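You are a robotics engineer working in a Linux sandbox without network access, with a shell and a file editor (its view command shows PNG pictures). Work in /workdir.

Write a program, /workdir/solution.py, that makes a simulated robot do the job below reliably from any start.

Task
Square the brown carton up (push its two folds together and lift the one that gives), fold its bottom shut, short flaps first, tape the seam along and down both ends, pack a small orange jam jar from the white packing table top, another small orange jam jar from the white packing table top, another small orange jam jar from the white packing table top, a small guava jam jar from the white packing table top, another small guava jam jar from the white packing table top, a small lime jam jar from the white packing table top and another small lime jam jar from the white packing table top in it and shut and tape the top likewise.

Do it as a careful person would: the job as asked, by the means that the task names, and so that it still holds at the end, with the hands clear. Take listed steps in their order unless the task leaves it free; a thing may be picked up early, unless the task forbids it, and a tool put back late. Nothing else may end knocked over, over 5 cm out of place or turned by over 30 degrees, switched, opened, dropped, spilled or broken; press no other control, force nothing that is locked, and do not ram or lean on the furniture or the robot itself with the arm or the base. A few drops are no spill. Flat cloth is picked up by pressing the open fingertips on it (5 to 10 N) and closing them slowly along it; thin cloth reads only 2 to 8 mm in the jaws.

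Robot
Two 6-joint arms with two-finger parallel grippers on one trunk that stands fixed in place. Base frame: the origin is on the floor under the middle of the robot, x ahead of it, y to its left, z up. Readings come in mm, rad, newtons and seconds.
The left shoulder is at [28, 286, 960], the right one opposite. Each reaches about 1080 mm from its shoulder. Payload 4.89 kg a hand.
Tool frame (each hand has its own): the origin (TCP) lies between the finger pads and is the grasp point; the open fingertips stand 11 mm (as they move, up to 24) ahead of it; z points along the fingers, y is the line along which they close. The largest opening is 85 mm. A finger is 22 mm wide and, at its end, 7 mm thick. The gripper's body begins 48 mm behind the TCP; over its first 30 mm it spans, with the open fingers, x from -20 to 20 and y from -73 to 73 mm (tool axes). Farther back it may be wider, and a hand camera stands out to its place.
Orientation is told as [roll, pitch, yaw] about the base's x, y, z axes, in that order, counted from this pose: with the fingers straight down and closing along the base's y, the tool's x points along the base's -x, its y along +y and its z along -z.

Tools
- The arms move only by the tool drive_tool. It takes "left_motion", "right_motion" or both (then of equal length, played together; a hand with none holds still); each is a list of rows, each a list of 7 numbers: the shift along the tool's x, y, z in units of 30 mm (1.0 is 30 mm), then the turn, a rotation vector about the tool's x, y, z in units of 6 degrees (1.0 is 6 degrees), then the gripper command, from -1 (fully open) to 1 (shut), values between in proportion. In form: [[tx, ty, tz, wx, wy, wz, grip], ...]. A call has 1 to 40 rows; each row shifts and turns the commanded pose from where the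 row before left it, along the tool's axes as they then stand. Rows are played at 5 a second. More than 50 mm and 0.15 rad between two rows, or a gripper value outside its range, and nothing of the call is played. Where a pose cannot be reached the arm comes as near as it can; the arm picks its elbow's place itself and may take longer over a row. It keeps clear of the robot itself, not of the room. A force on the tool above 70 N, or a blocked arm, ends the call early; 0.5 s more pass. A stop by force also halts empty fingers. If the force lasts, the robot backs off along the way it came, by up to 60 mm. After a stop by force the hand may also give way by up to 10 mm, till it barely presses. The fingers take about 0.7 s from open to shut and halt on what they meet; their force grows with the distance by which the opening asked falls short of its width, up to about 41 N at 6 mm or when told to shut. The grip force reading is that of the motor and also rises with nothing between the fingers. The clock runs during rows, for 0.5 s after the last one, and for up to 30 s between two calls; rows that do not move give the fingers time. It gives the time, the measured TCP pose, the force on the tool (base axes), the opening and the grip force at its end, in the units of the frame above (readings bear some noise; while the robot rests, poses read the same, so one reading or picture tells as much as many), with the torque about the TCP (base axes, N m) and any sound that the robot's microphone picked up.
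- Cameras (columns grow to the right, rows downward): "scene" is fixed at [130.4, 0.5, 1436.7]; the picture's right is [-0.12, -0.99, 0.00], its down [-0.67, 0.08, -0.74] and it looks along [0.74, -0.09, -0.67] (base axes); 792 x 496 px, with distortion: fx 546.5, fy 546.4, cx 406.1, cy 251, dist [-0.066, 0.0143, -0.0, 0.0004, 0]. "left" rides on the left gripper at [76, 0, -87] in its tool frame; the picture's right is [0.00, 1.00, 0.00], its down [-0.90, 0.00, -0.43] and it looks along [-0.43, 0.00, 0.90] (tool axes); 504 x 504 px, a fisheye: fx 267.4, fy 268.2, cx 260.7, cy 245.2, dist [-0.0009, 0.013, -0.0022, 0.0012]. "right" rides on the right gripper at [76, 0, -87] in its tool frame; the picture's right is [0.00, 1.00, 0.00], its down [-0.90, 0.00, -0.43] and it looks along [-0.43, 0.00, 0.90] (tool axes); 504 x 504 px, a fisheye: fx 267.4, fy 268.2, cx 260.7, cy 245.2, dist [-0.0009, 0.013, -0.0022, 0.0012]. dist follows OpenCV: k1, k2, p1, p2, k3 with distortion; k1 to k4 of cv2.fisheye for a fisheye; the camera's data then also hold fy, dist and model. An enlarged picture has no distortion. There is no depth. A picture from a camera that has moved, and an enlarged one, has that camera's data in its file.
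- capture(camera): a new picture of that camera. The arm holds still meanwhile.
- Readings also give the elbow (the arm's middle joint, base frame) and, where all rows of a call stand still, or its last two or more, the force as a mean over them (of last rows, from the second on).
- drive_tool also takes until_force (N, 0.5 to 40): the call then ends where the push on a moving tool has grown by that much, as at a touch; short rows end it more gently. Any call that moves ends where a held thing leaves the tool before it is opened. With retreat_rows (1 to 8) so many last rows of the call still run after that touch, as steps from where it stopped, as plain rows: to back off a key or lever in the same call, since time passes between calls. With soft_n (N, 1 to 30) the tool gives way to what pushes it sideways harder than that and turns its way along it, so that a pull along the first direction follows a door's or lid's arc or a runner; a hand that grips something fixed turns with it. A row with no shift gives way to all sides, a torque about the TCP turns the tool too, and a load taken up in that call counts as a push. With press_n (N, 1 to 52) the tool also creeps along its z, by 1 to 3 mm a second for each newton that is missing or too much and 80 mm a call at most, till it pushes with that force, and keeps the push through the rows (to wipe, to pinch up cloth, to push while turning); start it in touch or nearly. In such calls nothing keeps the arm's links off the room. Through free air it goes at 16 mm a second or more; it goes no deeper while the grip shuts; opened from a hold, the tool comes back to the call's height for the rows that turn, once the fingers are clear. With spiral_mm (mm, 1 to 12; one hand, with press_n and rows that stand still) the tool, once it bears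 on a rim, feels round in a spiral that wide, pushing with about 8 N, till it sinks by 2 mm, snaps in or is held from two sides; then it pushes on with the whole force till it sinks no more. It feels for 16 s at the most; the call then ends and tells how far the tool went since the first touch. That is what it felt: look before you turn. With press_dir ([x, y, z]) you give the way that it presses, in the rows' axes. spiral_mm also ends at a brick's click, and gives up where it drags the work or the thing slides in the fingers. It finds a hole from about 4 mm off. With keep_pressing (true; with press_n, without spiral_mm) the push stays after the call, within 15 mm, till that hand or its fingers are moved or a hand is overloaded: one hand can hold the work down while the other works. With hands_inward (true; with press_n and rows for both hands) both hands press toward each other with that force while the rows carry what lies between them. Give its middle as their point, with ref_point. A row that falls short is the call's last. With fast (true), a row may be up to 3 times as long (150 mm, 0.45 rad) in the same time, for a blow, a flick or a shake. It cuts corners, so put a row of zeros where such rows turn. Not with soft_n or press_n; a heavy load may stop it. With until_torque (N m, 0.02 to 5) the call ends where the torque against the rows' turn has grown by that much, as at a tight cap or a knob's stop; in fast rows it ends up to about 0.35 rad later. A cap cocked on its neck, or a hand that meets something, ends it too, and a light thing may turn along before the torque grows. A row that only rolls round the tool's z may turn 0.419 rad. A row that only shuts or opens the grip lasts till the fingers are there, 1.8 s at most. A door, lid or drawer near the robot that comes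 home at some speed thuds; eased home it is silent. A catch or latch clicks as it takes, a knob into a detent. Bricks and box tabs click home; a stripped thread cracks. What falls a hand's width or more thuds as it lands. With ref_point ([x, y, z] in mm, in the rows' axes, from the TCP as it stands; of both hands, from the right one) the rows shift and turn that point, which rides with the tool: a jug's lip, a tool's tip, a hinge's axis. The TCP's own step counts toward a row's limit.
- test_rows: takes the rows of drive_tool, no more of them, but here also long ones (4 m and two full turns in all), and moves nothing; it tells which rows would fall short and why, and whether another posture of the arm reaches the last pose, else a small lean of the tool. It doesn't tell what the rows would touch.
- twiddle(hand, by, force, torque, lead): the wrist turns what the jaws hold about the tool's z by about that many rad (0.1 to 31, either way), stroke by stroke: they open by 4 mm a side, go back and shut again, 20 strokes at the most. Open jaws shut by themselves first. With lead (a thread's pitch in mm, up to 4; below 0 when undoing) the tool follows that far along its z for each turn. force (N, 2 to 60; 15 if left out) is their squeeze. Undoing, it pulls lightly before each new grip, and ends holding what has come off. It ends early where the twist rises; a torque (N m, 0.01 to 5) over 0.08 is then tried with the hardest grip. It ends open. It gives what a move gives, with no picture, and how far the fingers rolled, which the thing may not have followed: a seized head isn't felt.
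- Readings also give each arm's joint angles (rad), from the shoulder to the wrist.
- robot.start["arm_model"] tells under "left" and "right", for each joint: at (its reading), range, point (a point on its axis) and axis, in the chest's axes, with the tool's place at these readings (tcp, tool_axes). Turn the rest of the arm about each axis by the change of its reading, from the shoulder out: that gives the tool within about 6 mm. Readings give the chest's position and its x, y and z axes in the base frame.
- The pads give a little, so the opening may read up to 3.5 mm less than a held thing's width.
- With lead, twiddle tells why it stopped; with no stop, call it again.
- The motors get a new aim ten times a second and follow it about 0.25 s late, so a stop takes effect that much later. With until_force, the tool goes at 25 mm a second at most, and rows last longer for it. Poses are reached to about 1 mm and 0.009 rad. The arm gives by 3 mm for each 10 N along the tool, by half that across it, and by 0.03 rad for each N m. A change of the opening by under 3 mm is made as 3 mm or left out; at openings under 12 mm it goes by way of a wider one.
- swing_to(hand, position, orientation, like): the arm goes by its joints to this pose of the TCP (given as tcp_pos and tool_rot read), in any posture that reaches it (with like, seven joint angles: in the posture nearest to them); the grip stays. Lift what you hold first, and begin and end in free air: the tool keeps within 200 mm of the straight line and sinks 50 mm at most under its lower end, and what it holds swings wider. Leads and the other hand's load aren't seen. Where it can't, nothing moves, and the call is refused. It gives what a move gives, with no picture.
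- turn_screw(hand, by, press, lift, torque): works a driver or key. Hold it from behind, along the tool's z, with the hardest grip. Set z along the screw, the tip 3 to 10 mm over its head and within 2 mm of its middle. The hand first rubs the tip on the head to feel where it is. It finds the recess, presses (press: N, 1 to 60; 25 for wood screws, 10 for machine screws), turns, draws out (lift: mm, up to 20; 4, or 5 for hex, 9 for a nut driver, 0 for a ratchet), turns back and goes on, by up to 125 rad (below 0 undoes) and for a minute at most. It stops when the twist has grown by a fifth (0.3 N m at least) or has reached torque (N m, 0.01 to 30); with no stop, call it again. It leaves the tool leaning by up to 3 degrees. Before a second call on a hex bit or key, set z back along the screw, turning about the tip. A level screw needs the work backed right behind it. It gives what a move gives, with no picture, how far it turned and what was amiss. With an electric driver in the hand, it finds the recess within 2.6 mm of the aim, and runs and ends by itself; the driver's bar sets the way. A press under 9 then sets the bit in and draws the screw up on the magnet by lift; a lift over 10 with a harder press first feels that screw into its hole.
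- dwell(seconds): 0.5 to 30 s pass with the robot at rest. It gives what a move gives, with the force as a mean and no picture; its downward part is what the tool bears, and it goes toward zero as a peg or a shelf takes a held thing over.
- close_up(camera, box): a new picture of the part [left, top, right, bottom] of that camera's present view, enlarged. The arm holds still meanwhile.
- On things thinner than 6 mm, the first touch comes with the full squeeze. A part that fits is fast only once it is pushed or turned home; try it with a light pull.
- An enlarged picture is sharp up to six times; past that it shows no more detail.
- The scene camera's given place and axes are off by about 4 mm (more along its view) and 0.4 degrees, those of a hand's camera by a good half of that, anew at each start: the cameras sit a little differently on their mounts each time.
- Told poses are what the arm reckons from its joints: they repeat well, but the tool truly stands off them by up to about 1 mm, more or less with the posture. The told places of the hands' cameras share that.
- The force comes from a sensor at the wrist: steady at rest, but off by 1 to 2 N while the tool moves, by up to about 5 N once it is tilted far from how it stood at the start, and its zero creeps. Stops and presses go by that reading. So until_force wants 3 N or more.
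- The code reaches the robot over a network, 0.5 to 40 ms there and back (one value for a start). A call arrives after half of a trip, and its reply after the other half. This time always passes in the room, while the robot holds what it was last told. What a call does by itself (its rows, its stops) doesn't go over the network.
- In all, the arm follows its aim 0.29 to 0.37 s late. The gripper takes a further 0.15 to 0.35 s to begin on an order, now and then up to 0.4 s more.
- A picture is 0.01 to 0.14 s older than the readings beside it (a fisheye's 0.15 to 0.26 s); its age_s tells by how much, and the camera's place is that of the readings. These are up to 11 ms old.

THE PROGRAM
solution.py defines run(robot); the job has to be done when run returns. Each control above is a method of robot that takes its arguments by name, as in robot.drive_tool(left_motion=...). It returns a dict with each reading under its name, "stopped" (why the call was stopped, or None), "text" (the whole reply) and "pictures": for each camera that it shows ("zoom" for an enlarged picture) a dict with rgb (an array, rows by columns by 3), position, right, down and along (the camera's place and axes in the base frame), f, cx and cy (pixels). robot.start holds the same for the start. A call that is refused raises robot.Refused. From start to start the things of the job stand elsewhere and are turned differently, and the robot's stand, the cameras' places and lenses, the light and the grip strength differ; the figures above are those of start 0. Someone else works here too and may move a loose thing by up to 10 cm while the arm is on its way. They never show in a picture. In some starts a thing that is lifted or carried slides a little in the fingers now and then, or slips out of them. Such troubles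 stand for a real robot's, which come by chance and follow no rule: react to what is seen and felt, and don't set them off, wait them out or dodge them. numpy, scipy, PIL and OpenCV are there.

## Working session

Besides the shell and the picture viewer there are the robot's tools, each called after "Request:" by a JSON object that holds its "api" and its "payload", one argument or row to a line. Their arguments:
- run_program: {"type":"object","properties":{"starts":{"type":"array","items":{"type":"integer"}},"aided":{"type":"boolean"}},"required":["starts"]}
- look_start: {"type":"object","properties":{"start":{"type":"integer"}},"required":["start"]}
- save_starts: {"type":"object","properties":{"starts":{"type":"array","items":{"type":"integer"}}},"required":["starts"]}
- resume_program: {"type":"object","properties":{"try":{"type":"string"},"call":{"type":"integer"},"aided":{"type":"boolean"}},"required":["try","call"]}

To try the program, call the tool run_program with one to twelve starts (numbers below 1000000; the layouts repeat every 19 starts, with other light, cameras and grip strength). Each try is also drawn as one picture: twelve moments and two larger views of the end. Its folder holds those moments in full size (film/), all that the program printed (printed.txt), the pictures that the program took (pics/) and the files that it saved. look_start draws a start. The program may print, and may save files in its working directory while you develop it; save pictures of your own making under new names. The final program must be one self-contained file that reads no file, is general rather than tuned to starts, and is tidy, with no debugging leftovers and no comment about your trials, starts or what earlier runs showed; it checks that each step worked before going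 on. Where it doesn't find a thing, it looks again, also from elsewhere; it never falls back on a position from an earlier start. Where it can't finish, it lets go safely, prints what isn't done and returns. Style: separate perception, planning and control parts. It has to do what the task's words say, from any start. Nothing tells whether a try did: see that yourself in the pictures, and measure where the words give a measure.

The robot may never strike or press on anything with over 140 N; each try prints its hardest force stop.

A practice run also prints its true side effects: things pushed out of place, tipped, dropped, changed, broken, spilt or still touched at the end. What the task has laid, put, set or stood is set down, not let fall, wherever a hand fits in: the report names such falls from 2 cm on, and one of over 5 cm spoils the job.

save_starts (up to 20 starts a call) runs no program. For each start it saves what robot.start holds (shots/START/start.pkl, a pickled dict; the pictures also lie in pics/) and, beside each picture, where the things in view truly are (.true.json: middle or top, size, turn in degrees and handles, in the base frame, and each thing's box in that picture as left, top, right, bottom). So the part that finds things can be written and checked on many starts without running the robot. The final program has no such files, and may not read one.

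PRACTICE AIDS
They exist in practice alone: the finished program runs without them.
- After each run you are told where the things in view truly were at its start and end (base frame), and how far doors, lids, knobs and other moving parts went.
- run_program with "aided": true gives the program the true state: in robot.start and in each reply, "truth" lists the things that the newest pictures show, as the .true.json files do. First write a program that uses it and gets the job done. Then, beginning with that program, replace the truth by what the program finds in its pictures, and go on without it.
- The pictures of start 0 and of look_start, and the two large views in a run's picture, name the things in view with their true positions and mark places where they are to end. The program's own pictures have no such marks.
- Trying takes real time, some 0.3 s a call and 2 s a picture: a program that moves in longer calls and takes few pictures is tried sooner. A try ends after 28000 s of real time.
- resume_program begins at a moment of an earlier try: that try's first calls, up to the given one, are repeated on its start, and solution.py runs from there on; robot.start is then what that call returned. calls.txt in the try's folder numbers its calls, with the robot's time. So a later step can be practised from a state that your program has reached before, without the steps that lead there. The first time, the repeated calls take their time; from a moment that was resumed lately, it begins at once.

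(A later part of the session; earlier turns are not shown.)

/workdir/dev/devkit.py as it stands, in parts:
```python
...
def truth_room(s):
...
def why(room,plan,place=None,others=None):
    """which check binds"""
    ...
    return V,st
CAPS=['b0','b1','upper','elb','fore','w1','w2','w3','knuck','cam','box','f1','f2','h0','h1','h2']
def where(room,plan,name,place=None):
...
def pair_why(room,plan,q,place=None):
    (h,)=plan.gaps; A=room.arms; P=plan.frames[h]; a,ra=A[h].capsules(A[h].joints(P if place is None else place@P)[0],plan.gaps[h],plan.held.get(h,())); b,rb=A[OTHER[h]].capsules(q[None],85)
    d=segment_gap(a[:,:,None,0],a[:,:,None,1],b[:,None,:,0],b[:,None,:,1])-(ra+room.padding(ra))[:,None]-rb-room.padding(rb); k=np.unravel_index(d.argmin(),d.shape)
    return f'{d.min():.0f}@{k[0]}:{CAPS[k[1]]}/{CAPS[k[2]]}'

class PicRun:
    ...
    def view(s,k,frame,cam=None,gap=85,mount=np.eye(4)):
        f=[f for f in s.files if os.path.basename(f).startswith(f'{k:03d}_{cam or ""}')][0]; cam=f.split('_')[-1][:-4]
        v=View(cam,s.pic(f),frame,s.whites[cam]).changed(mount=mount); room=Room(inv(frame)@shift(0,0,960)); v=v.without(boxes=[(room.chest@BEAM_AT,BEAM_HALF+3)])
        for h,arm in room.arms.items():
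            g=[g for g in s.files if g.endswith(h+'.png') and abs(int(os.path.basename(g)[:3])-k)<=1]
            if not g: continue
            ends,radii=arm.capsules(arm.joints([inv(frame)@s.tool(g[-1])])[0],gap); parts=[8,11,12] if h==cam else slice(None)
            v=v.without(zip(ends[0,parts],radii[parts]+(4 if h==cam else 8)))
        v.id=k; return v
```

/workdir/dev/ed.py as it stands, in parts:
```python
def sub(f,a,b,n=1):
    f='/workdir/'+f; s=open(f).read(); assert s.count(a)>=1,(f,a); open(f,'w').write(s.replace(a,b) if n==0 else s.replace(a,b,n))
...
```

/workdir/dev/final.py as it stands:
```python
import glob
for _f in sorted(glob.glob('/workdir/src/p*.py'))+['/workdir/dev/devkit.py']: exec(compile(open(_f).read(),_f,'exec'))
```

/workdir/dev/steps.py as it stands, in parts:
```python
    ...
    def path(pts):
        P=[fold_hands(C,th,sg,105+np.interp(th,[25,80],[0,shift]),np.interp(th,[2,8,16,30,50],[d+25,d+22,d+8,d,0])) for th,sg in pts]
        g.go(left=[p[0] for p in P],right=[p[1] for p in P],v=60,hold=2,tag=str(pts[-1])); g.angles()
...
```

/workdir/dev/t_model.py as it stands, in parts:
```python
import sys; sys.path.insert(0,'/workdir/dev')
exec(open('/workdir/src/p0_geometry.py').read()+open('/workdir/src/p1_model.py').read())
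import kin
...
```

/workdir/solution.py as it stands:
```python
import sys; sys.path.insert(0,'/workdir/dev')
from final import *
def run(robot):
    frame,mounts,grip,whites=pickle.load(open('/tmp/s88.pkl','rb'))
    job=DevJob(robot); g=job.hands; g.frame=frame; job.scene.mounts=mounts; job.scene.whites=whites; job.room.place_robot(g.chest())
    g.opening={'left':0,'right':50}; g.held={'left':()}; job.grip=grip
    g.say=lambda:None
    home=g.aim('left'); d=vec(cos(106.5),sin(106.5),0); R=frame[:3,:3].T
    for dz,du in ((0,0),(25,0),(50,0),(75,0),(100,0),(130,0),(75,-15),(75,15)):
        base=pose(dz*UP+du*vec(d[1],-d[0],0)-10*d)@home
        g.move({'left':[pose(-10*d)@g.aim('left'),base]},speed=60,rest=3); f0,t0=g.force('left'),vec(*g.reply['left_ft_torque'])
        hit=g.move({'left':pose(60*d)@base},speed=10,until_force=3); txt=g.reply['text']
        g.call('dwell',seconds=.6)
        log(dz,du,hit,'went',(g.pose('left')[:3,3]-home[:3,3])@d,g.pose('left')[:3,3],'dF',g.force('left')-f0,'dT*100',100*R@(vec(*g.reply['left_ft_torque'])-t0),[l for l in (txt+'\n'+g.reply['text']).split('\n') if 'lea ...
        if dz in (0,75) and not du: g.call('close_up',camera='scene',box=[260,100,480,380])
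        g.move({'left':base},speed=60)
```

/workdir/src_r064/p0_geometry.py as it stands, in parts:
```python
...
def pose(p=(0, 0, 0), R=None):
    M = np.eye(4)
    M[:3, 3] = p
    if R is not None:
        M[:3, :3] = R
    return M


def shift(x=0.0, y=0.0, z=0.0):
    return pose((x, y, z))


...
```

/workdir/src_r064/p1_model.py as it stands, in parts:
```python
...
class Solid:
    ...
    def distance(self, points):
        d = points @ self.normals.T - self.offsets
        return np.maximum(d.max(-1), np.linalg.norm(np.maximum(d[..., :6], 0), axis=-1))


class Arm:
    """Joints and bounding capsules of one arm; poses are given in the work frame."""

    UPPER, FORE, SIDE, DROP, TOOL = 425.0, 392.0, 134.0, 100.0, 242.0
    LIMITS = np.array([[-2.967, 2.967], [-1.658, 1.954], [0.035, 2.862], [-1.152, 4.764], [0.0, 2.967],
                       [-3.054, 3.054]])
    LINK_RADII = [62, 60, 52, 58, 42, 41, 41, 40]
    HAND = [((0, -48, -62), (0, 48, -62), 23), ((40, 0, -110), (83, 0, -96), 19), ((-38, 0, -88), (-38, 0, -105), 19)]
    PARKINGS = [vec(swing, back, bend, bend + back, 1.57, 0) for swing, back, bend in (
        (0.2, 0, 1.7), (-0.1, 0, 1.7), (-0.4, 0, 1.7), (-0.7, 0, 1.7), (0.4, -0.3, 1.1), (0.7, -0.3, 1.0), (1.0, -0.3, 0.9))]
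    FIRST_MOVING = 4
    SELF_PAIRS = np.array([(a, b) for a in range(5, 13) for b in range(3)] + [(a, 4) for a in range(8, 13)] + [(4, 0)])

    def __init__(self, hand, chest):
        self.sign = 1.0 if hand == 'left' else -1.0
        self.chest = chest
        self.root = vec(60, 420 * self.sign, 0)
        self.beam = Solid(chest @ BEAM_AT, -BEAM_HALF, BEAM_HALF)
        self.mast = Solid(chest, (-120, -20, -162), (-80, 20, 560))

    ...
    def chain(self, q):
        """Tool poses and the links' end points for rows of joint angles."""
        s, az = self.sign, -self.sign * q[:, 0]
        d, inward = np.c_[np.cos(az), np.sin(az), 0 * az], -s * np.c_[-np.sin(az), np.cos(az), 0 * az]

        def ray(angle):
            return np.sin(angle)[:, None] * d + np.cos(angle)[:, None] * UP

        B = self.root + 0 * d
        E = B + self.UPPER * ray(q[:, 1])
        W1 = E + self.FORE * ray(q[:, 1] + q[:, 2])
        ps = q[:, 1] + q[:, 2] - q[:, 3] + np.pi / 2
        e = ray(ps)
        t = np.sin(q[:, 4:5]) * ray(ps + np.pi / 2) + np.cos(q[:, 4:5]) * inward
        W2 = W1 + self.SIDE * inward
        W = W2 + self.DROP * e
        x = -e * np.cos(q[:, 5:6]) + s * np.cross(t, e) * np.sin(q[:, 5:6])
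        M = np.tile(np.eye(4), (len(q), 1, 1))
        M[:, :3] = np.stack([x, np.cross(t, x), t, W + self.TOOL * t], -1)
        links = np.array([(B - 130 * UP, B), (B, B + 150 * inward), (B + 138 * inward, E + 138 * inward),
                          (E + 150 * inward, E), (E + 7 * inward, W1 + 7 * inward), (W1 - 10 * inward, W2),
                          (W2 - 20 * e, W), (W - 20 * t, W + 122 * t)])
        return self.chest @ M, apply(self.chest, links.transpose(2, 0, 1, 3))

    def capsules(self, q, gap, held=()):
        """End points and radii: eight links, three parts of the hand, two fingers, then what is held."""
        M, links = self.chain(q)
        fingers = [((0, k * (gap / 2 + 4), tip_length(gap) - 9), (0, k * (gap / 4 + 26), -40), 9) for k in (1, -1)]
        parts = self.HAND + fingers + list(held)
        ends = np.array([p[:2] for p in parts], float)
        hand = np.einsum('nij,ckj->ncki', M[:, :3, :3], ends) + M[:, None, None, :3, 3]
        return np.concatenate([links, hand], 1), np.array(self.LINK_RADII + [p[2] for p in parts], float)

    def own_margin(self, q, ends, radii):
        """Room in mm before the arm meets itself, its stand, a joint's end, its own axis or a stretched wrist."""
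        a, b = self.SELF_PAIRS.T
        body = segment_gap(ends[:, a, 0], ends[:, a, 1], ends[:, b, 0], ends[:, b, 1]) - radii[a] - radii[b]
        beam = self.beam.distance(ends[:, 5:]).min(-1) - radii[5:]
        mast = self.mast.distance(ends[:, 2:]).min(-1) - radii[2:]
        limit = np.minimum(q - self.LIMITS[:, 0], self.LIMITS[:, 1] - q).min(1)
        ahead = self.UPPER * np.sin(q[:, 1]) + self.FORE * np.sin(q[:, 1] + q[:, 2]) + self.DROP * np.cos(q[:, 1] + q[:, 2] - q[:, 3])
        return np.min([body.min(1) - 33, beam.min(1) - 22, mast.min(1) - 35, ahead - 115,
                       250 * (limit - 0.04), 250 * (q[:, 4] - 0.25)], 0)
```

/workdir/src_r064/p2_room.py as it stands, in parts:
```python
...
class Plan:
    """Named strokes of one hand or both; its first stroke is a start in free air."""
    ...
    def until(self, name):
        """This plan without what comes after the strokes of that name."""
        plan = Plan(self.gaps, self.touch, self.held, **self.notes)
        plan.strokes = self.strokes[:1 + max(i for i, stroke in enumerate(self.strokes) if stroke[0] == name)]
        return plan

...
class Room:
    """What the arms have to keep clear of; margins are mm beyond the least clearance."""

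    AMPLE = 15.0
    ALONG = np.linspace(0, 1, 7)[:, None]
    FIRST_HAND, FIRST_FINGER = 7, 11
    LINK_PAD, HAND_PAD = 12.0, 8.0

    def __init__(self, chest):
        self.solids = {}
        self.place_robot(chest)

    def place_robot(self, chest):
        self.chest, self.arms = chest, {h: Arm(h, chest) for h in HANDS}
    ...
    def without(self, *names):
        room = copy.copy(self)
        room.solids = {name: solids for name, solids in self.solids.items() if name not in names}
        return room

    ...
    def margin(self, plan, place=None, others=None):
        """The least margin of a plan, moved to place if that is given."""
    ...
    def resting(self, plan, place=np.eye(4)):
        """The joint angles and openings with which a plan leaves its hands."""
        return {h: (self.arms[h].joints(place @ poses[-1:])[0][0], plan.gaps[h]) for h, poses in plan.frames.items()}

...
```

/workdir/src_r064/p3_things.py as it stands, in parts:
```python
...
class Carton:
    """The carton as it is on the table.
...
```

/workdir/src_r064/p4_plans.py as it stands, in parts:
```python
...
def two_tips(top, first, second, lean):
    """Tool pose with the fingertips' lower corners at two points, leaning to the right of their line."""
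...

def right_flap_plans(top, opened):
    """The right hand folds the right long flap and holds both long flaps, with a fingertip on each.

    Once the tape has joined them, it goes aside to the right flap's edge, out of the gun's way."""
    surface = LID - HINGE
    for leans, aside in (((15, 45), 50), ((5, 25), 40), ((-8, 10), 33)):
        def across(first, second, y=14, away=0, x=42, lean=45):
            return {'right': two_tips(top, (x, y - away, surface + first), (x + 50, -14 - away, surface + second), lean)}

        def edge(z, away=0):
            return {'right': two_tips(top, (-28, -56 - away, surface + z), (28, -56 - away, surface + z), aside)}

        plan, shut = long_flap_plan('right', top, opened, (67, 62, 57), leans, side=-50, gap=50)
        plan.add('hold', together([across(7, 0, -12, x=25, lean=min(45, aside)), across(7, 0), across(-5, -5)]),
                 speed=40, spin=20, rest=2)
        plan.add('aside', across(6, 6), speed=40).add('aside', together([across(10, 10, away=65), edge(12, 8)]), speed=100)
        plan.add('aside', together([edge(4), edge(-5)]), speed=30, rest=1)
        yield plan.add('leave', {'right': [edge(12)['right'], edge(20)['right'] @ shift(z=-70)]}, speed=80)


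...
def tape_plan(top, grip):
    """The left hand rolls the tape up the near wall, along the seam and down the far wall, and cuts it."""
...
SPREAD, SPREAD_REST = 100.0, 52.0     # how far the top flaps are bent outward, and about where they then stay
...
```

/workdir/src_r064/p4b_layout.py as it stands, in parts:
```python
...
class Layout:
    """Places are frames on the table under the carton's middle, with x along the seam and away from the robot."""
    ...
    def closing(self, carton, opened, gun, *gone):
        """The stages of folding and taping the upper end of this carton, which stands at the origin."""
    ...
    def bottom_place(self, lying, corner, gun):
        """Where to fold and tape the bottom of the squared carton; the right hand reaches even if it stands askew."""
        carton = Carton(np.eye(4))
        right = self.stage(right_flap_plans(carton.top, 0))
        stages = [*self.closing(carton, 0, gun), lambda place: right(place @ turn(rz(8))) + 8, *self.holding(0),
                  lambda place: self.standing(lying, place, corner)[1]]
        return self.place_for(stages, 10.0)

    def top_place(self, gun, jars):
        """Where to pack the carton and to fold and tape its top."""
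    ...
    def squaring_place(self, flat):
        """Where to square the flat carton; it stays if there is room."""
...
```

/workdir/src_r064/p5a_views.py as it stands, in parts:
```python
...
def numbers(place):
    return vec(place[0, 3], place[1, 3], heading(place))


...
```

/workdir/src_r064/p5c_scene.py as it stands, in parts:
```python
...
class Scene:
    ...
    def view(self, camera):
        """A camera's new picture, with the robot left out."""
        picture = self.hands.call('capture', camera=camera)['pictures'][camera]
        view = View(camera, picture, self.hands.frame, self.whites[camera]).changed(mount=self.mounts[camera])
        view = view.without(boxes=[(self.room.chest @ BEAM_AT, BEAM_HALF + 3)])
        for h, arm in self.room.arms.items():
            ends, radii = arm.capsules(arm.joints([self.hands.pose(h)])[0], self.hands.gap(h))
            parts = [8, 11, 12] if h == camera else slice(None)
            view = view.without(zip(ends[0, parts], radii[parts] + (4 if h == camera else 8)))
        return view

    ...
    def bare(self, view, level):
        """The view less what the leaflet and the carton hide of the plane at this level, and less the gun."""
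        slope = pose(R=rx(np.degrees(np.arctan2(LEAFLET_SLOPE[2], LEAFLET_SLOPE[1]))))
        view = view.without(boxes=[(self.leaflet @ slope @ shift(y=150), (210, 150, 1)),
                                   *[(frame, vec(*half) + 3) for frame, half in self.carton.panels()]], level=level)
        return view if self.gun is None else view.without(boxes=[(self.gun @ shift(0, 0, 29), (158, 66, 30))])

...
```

```bash
cd /workdir && python - <<'E'
import sys; sys.path.insert(0,'dev')
from ed import *
f='src/p1_model.py'
sub(f,"LINK_RADII = [62, 60, 52, 58, 42, 41, 41, 40]","LINK_RADII = [62, 60, 52, 58, 41, 42, 41, 41, 40]")
sub(f,"SELF_PAIRS = np.array([(a, b) for a in range(5, 13) for b in range(3)] + [(a, 4) for a in range(8, 13)] + [(4, 0)])",
      "SELF_PAIRS = np.array([(a, b) for a in range(6, 14) for b in range(3)] + [(a, 5) for a in range(9, 14)] + [(5, 0)])")
sub(f,"""(E + 150 * inward, E), (E + 7 * inward, W1 + 7 * inward), (W1 - 10 * inward, W2),
                          (W2 - 20 * e, W), (W - 20 * t, W + 122 * t)])""","""(E + 150 * inward, E), (W2 - 55 * e, W2), (E + 7 * inward, W1 + 7 * inward),
                          (W1 - 10 * inward, W2), (W2 - 20 * e, W), (W - 20 * t, W + 122 * t)])""")
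sub(f,"End points and radii: eight links,","End points and radii: nine parts of the arm,")
sub(f,"beam = self.beam.distance(ends[:, 5:]).min(-1) - radii[5:]","beam = self.beam.distance(ends[:, 6:]).min(-1) - radii[6:]")
sub('src/p2_room.py',"FIRST_HAND, FIRST_FINGER = 7, 11","FIRST_HAND, FIRST_FINGER = 8, 12")
sub('src/p5c_scene.py',"[8, 11, 12]","[9, 12, 13]")
sub('dev/devkit.py',"[8,11,12]","[9,12,13]")
sub('dev/devkit.py',"'elb','fore'","'elb','cap','fore'")
E
time ./dr "8 13 12 0 1 2 3 4 5 6" "16 18 7 9 10 11 14 15 17"
```

```text
8: (280,216,110) (268,220,116) DONE robot 631s cpu 41s 4:18s ends [0.49, 0.3, 0.48, 0.3] | tight ['carry the carton: 0 l gun 0', 'tape: 3 other -9@2:h0/cap'] 
13: (267,233,108) (262,245,116) DONE robot 617s cpu 40s 4:15s ends [0.41, 0.3, 0.49, 0.3] | tight ['carry the carton: -2 l gun -2', 'open the top flaps: 1 l leaflet 1', 'tape: -4 other -16@2:h0/cap', 'tape: 3 other -9@2:h0/cap'] | moves {'tape': -10}
12: (310,128,85) (280,108,95) DONE robot 632s cpu 28s ends [0.3, 0.48, 0.48, 0.48] 
0: (340,108,85) (340,108,85) DONE robot 684s cpu 32s ends [0.49, 0.48, 0.3, 0.48] 
1: (310,118,75) (280,120,89) DONE robot 630s cpu 47s 4:32s ends [0.3, 0.48, 0.48, 0.48] | tight ['take the gun: -1 l carton -0'] 
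2: (340,128,95) (310,108,95) DONE robot 672s cpu 33s 4:12s ends [0.48, 0.48, 0.48, 0.48] 
3: (400,108,85) (310,128,95) DONE robot 699s cpu 31s ends [0.3, 0.48, 0.48, 0.48] 
4: (340,128,85) (310,109,95) DONE robot 666s cpu 32s ends [0.3, 0.48, 0.48, 0.48] | tight ['square the carton: 3 l gun 3'] 
5: (430,128,85) (310,109,95) DONE robot 659s cpu 34s 4:13s ends [0.3, 0.48, 0.48, 0.48] 
6: (340,128,85) (310,116,91) DONE robot 713s cpu 34s ends [0.3, 0.48, 0.48, 0.48] 
16: (280,178,103) (280,166,112) DONE robot 629s cpu 39s 4:18s ends [0.41, 0.3, 0.3, 0.3] | tight ['square the carton: 3 l gun 3'] 
18: (280,216,110) (262,207,116) DONE robot 645s cpu 49s 2:13s 4:20s ends [0.49, 0.3, 0.48, 0.3] | tight ['carry the carton: 0 l gun 0'] 
7: (370,109,95) (310,129,95) DONE robot 672s cpu 29s 4:14s ends [0.48, 0.48, 0.48, 0.48] | tight ['square the carton: 1 l gun 1'] 
9: (400,128,85) (340,128,95) DONE robot 638s cpu 35s 4:12s ends [0.48, 0.48, 0.48, 0.48] 
10: (460,128,86) (340,118,106) DONE robot 657s cpu 44s 4:20s ends [0.3, 0.48, 0.48, 0.48] 
11: (400,129,85) (288,118,98) DONE robot 630s cpu 35s 4:20s ends [0.48, 0.48, 0.48, 0.48] 
14: (370,128,85) (297,108,92) DONE robot 630s cpu 33s 4:13s ends [0.3, 0.48, 0.48, 0.48] 
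15: (370,128,95) (340,118,105) DONE robot 616s cpu 34s 4:17s ends [0.48, 0.48, 0.48, 0.48] 
17: (400,108,85) (310,108,95) DONE robot 689s cpu 28s ends [0.49, 0.48, 0.48, 0.48] 
real	6m26.980s
user	11m19.039s
sys	0m0.670s
```

```bash
cd /workdir && export OMP_NUM_THREADS=1 OPENBLAS_NUM_THREADS=1; cat > dev/t_hold.py <<'E'
import sys; sys.path.insert(0,'/workdir/dev')
from final import *
P=builtins.print
cases={13:[(267,233,108,0),(280,248,121,1),(262,245,116,1)],8:[(280,236,126,1),(268,220,116,1)],18:[(275,214,130,1)],16:[(280,269,126,1)],12:[(340,138,105,0),(280,138,105,1),(306,138,106,1)],10:[(430,118,105,0),(310,123,115,1)],1:[(310,129,95,0),(310,129,95,1)],6:[(310,138,105,1)],15:[(340,143,115,1)]}
surface=LID-HINGE
for s,L in cases.items():
  F,room,gun,flat,jars=truth_room(s)
  for u,v,a,top in L:
    c=Carton(pose((u,v,0),rz(a)),lower=SHUT) if top else Carton(pose((u,v,0),rz(a)))
    R=room.without('jars') if top else room; bare=R.without(*R.solids); join=tape_plan(c.top,GUN_GRIP).until('join'); out=[]
    for lean,dx in ((45,50),(52,50),(60,50),(45,58),(35,50)):
      for y in (14,) if dx==50 else (8,):
        plan=Plan({'right':50},('carton','hand')).add('start',{'right':two_tips(c.top,(42,y,surface-5),(42+dx,-y,surface-5),lean)})
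        q=R.resting(plan); out.append(f'{lean}/{y}: {why(R,plan)}, {bare.margin(join,None,q):.0f} {pair_why(R,join,q["right"][0]).split(":")[1]}')
    P(s,(u,v,a,top),*out,sep=' | ')
E
python dev/t_hold.py
```

```text
13 | (267, 233, 108, 0) | 45/14: r leaflet 116, 0 h0/cap | 52/14: r q5 107, 10 h1/cap | 60/14: r q5 78, 6 knuck/upper | 45/8: r leaflet 104, 18 knuck/upper | 35/14: r leaflet 115, -20 h0/cap
13 | (280, 248, 121, 1) | 45/14: r leaflet 68, -19 h0/cap | 52/14: r leaflet 65, 1 h0/cap | 60/14: r table 54, 1 knuck/upper | 45/8: r leaflet 56, 7 h0/cap | 35/14: r leaflet 72, -44 h0/cap
13 | (262, 245, 116, 1) | 45/14: r gun 72, -9 h0/cap | 52/14: r leaflet 70, 7 h0/cap | 60/14: r table 54, 2 knuck/upper | 45/8: r leaflet 59, 15 h0/cap | 35/14: r gun 70, -33 h0/cap
8 | (280, 236, 126, 1) | 45/14: r gun 75, -16 h0/cap | 52/14: r table 73, 2 h0/cap | 60/14: r table 54, 11 knuck/upper | 45/8: r gun 66, 10 h0/cap | 35/14: r gun 72, -40 h0/cap
8 | (268, 220, 116, 1) | 45/14: r gun 77, 0 h0/cap | 52/14: r table 73, 10 h1/cap | 60/14: r table 54, 3 knuck/upper | 45/8: r gun 69, 18 knuck/upper | 35/14: r gun 74, -20 h0/cap
18 | (275, 214, 130, 1) | 45/14: r gun 69, -20 h0/cap | 52/14: r leaflet 66, 0 h0/cap | 60/14: r table 54, -5 knuck/upper | 45/8: r leaflet 59, 3 w3/upper | 35/14: r gun 67, -45 h0/cap
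16 | (280, 269, 126, 1) | 45/14: r leaflet 6, -14 h0/cap | 52/14: r leaflet 2, 4 h0/cap | 60/14: r leaflet -3, 23 h2/knuck | 45/8: r leaflet -6, 11 h0/cap | 35/14: r leaflet 10, -40 h0/cap
12 | (340, 138, 105, 0) | 45/14: r reach 136, -15 h0/cap | 52/14: r q5 115, 5 h0/cap | 60/14: r q5 87, 22 h2/knuck | 45/8: r reach 81, 10 h0/cap | 35/14: r reach 135, -42 h0/cap
12 | (280, 138, 105, 1) | 45/14: r table 82, -8 h0/cap | 52/14: r table 73, 10 h0/cap | 60/14: r table 54, 20 h2/knuck | 45/8: r table 81, 15 h0/cap | 35/14: r table 81, -35 h0/cap
12 | (306, 138, 106, 1) | 45/14: r table 82, -13 h0/cap | 52/14: r table 73, 6 h0/cap | 60/14: r table 54, 21 h2/knuck | 45/8: r table 81, 11 h0/cap | 35/14: r table 81, -40 h0/cap
10 | (430, 118, 105, 0) | 45/14: r jars 113, -5 h0/cap | 52/14: r jars 96, 10 h1/cap | 60/14: r q5 77, 19 h2/knuck | 45/8: r reach 79, 17 h0/cap | 35/14: r reach 128, -32 h0/cap
10 | (310, 123, 115, 1) | 45/14: r table 82, -6 h0/cap | 52/14: r table 73, 10 h1/cap | 60/14: r table 54, 19 h2/knuck | 45/8: r reach 78, 17 h0/cap | 35/14: r table 81, -33 h0/cap
1 | (310, 129, 95, 0) | 45/14: r q5 139, -10 h0/cap | 52/14: r q5 112, 7 h0/cap | 60/14: r q5 83, 21 h2/knuck | 45/8: r table 150, 13 h0/cap | 35/14: r self 145, -37 h0/cap
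1 | (310, 129, 95, 1) | 45/14: r table 82, -10 h0/cap | 52/14: r table 73, 7 h0/cap | 60/14: r table 54, 21 h2/knuck | 45/8: r table 81, 13 h0/cap | 35/14: r table 81, -37 h0/cap
6 | (310, 138, 105, 1) | 45/14: r table 82, -8 h0/cap | 52/14: r table 73, 10 h0/cap | 60/14: r table 54, 19 h2/knuck | 45/8: r reach 53, 15 h0/cap | 35/14: r table 81, -35 h0/cap
15 | (340, 143, 115, 1) | 45/14: r table 82, -10 h0/cap | 52/14: r table 73, 8 h0/cap | 60/14: r table 54, 20 h2/knuck | 45/8: r table 81, 13 h0/cap | 35/14: r table 81, -38 h0/cap
```

```bash
cd /workdir && export OMP_NUM_THREADS=1 OPENBLAS_NUM_THREADS=1; python - <<'E'
import sys; sys.path.insert(0,'dev')
from ed import *
sub('src/p4_plans.py',"def across(first, second, y=14, away=0, x=42, lean=45):","def across(first, second, y=14, away=0, x=42, lean=HOLDER_LEAN):")
sub('src/p4_plans.py',"def right_flap_plans(top, opened):","HOLDER_LEAN = 54.0                    # keeps the right wrist out of the way of the gun's handle\n\n\ndef right_flap_plans(top, opened):")
E
cat > dev/t_lean.py <<'E'
import sys,time; sys.path.insert(0,'/workdir/dev')
import final
from final import *
P=builtins.print
for s in map(int,sys.argv[2:]):
  for lean in map(float,sys.argv[1].split(',')):
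    final.HOLDER_LEAN=lean
    F,room,gun,flat,jars=truth_room(s); L=Layout(room); goal,_=L.squaring_place(flat); lying=Carton(goal@shift(115),None,85).lying
    out=[]
    for top in (0,1):
        place,m=L.top_place(gun,[p for _,p in jars]) if top else L.bottom_place(lying,85,gun)
        c=Carton(np.eye(4),upper=(-SPREAD_REST,)*4,lower=SHUT) if top else Carton(np.eye(4))
        S=L.closing(c,SPREAD_REST*top,gun,*['jars']*top); hold=next(right_flap_plans(c.top,SPREAD_REST*top)).until('hold')
        out+=[f'{numbers(place).round(0)} m{m:.0f}',[round(float(st(place))) for st in S],pair_why(room,tape_plan(c.top,GUN_GRIP).until('join'),room.resting(hold,place)['right'][0],place),'|']
    P(s,lean,*out,flush=True)
E
(python dev/t_lean.py 50,54,58 13 18 12 > /tmp/a.txt 2>&1 &  python dev/t_lean.py 50,54,58 8 16 10 > /tmp/b.txt 2>&1; wait; cat /tmp/a.txt /tmp/b.txt)
```

```text
13 50.0 [267. 233. 108.] m1 [2, 4, 8, 15, 15, 13, 1] -4@16:h1/cap | [280. 245. 120.] m-5 [-1, -4, -5, 15, 15, 9, -5] -17@5:h0/cap |
13 54.0 [267. 233. 108.] m1 [2, 4, 12, 15, 15, 13, 1] -0@16:h1/cap | [280. 245. 120.] m-4 [-1, -4, 6, 15, 15, 9, -3] -6@0:knuck/upper |
13 58.0 [267. 233. 108.] m1 [2, 4, 9, 15, 15, 13, 1] -3@1:knuck/upper | [280. 245. 120.] m-4 [-1, -4, 2, 15, 15, 9, -3] -10@0:knuck/upper |
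18 50.0 [280. 220. 120.] m-6 [-1, 15, 2, 15, 15, 15, -6] -10@3:h0/cap | [268. 219. 126.] m-3 [-3, 8, -2, 15, 15, 8, -2] -14@5:h0/cap |
18 54.0 [280. 220. 120.] m-6 [-1, 15, 12, 15, 15, 15, -6] -0@3:h0/cap | [275. 214. 130.] m1 [2, 9, 1, 15, 15, 15, 1] -11@1:w3/upper |
18 58.0 [280. 220. 120.] m-6 [-1, 15, 8, 15, 15, 15, -6] -4@1:knuck/upper | [280. 219. 130.] m-3 [-2, 9, -3, 15, 15, 13, -3] -15@1:w3/upper |
12 50.0 [370. 128.  85.] m10 [92, 12, 11, 15, 15, 15, 10] -1@1:h1/cap | [310. 108.  95.] m9 [80, 9, 9, 15, 15, 15, 9] -3@15:h1/cap |
12 54.0 [340. 138. 105.] m10 [77, 15, 10, 15, 15, 15, 10] -2@5:h0/cap | [280. 138. 105.] m8 [35, 9, 12, 15, 15, 15, 8] 0@17:h1/cap |
12 58.0 [340. 138. 105.] m10 [77, 15, 19, 15, 15, 15, 10] 5@23:h2/knuck | [280. 138. 105.] m8 [35, 9, 17, 15, 15, 15, 8] 5@17:h1/cap |
8 50.0 [280. 221. 112.] m8 [8, 12, 9, 15, 15, 15, 9] -3@16:h1/cap | [280. 233. 120.] m2 [2, 3, 3, 15, 15, 12, 3] -9@3:h0/cap |
8 54.0 [280. 221. 112.] m8 [8, 12, 12, 15, 15, 15, 9] -0@15:h1/cap | [280. 240. 127.] m7 [7, 9, 7, 15, 15, 15, 7] -5@5:h0/cap |
8 58.0 [280. 221. 112.] m8 [8, 12, 15, 15, 15, 15, 9] 3@1:knuck/upper | [280. 236. 126.] m7 [8, 9, 14, 15, 15, 15, 7] 2@1:knuck/upper |
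16 50.0 [280. 191. 110.] m9 [13, 11, 9, 15, 15, 15, 9] -3@13:h1/cap | [280. 183. 116.] m7 [18, 9, 8, 15, 15, 12, 7] -4@4:h0/cap |
16 54.0 [280. 191. 110.] m10 [13, 11, 12, 15, 15, 15, 10] 0@12:h1/cap | [280. 186. 127.] m7 [8, 9, 7, 15, 15, 15, 7] -5@5:h0/cap |
16 58.0 [280. 191. 110.] m10 [13, 11, 16, 15, 15, 15, 10] 4@12:h1/cap | [280. 186. 127.] m7 [8, 9, 13, 15, 15, 15, 7] 1@0:knuck/upper |
10 50.0 [400. 118. 106.] m8 [44, 15, 8, 15, 15, 15, 8] -4@17:h1/cap | [340. 118. 106.] m8 [87, 8, 9, 15, 15, 15, 9] -3@13:h1/cap |
10 54.0 [430. 118. 106.] m9 [15, 15, 12, 15, 15, 15, 9] 0@17:h1/cap | [310. 144. 116.] m9 [46, 9, 12, 9, 15, 15, 9] 0@17:h1/cap |
10 58.0 [430. 118. 106.] m9 [15, 15, 17, 15, 15, 15, 9] 5@16:h1/cap | [310. 144. 116.] m9 [46, 9, 16, 9, 15, 15, 9] 4@16:h1/cap |
```

```bash
cd /workdir && ls && cat build && cat go && cat dr
```

```text
build
dev
dr
fallback_053.py
go
lg
lq
mont.py
mz
pics
runs
shots
solution.py
src
src_ctx10
src_ctx11
src_ctx12
src_ctx13
src_ctx14
src_ctx8
src_r060
src_r064
start0
view
#!/bin/bash
# writes the self-contained solution.py from src/
cd /workdir
{ cat src/head.txt; cat src/p*.py; } > solution.py
python -c "import solution" && wc -l solution.py
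#!/bin/bash
# [F=faults] go until [rundir call]  -> writes the dev stub
if [ -n "$2" ]; then R=",resume=('$2',$3)"; fi
cat > /workdir/solution.py <<P
import sys; sys.path.insert(0,'/workdir/dev')
from final import *
def run(robot): DevJob(robot$R,faults='$F').go($1)
P
#!/bin/bash
# dr "args for cpu 1" "args for cpu 2"
cd /workdir; export OMP_NUM_THREADS=1 OPENBLAS_NUM_THREADS=1
timeout 560 python dev/dry.py $1 > /tmp/d1.txt 2>&1 &
timeout 560 python dev/dry.py $2 > /tmp/d2.txt 2>&1; wait
cat /tmp/d1.txt /tmp/d2.txt | sed "s/'take a jar: -[0-9] r jars -[0-9]',\? \?//g; s/| retries \[\] //; s/| tight \[\] //; s/| moves {}//" | cut -c1-${W:-330}
```

```bash
cd /workdir && diff -r src_r064 src | grep -v '^Only in' | head -200; wc -l src/*.py runs/064_start89/solution.py
```

```text
diff -r src_r064/p1_model.py src/p1_model.py
37c37
<     LINK_RADII = [62, 60, 52, 58, 42, 41, 41, 40]
---
>     LINK_RADII = [62, 60, 52, 58, 41, 42, 41, 41, 40]
42c42
<     SELF_PAIRS = np.array([(a, b) for a in range(5, 13) for b in range(3)] + [(a, 4) for a in range(8, 13)] + [(4, 0)])
---
>     SELF_PAIRS = np.array([(a, b) for a in range(6, 14) for b in range(3)] + [(a, 5) for a in range(9, 14)] + [(5, 0)])
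95,96c95,96
<                           (E + 150 * inward, E), (E + 7 * inward, W1 + 7 * inward), (W1 - 10 * inward, W2),
<                           (W2 - 20 * e, W), (W - 20 * t, W + 122 * t)])
---
>                           (E + 150 * inward, E), (W2 - 55 * e, W2), (E + 7 * inward, W1 + 7 * inward),
>                           (W1 - 10 * inward, W2), (W2 - 20 * e, W), (W - 20 * t, W + 122 * t)])
100c100
<         """End points and radii: eight links, three parts of the hand, two fingers, then what is held."""
---
>         """End points and radii: nine parts of the arm, three parts of the hand, two fingers, then what is held."""
112c112
<         beam = self.beam.distance(ends[:, 5:]).min(-1) - radii[5:]
---
>         beam = self.beam.distance(ends[:, 6:]).min(-1) - radii[6:]
diff -r src_r064/p2_room.py src/p2_room.py
49c49
<     FIRST_HAND, FIRST_FINGER = 7, 11
---
>     FIRST_HAND, FIRST_FINGER = 8, 12
diff -r src_r064/p4_plans.py src/p4_plans.py
184a185,187
> HOLDER_LEAN = 54.0                    # keeps the right wrist out of the way of the gun's handle
> 
> 
191c194
<         def across(first, second, y=14, away=0, x=42, lean=45):
---
>         def across(first, second, y=14, away=0, x=42, lean=HOLDER_LEAN):
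diff -r src_r064/p5c_scene.py src/p5c_scene.py
33c33
<             parts = [8, 11, 12] if h == camera else slice(None)
---
>             parts = [9, 12, 13] if h == camera else slice(None)
   112 src/p0_geometry.py
   117 src/p1_model.py
   202 src/p2_room.py
   144 src/p3_things.py
   412 src/p4_plans.py
   228 src/p4b_layout.py
   265 src/p5a_views.py
   314 src/p5b_find.py
   131 src/p5c_scene.py
   161 src/p6_control.py
   108 src/p6b_mover.py
   575 src/p7_job.py
  2772 runs/064_start89/solution.py
  5541 total
```

```bash
cd /workdir && cp runs/064_start89/solution.py solution.py && ./dr "8 13 12 0 1 2 3 4 5 6" "16 18 7 9 10 11 14 15 17"
```

```text
8: (280,221,112) (280,240,127) DONE robot 641s cpu 36s 4:13s ends [0.49, 0.3, 0.48, 0.3] 
13: (267,233,108) (280,245,120) DONE robot 622s cpu 34s 4:13s ends [0.41, 0.3, 0.49, 0.3] 
12: (340,138,105) (280,138,105) DONE robot 672s cpu 29s ends [0.48, 0.48, 0.48, 0.48] 
0: (340,108,85) (340,109,95) DONE robot 684s cpu 28s ends [0.49, 0.48, 0.48, 0.48] 
1: (310,129,95) (310,129,95) DONE robot 599s cpu 20s ends [0.48, 0.48, 0.48, 0.48] 
2: (400,118,105) (310,118,105) DONE robot 673s cpu 31s 4:12s ends [0.48, 0.48, 0.48, 0.48] 
3: (400,108,85) (310,128,95) DONE robot 700s cpu 30s ends [0.3, 0.48, 0.48, 0.48] 
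4: (340,118,105) (310,118,105) DONE robot 674s cpu 32s ends [0.48, 0.48, 0.48, 0.48] | tight ['square the carton: 3 l gun 3'] 
5: (370,118,105) (310,138,105) DONE robot 657s cpu 36s 4:18s ends [0.48, 0.48, 0.48, 0.48] 
6: (370,108,95) (310,138,105) DONE robot 704s cpu 28s ends [0.49, 0.48, 0.48, 0.48] 
16: (280,191,110) (280,186,127) DONE robot 636s cpu 32s 4:13s ends [0.49, 0.3, 0.48, 0.3] | tight ['square the carton: 3 l gun 3'] 
18: (280,220,120) (275,214,130) DONE robot 656s cpu 39s 4:16s ends [0.3, 0.3, 0.48, 0.3] | tight ['tape: 1 other -11@1:w3/upper'] 
7: (370,109,95) (310,129,95) DONE robot 673s cpu 25s ends [0.48, 0.48, 0.48, 0.48] | tight ['square the carton: 1 l gun 1'] 
9: (430,138,105) (340,138,105) DONE robot 659s cpu 35s ends [0.48, 0.48, 0.48, 0.48] 
10: (430,118,106) (310,144,116) DONE robot 680s cpu 42s 4:20s ends [0.48, 0.48, 0.48, 0.48] 
11: (430,138,105) (310,138,105) DONE robot 648s cpu 29s ends [0.48, 0.48, 0.48, 0.48] 
14: (370,138,105) (310,118,105) DONE robot 637s cpu 30s ends [0.48, 0.48, 0.48, 0.48] 
15: (430,138,105) (340,143,115) DONE robot 621s cpu 36s 4:16s ends [0.48, 0.48, 0.48, 0.48] 
17: (400,108,85) (310,108,95) DONE robot 690s cpu 27s ends [0.49, 0.48, 0.48, 0.48] 
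```

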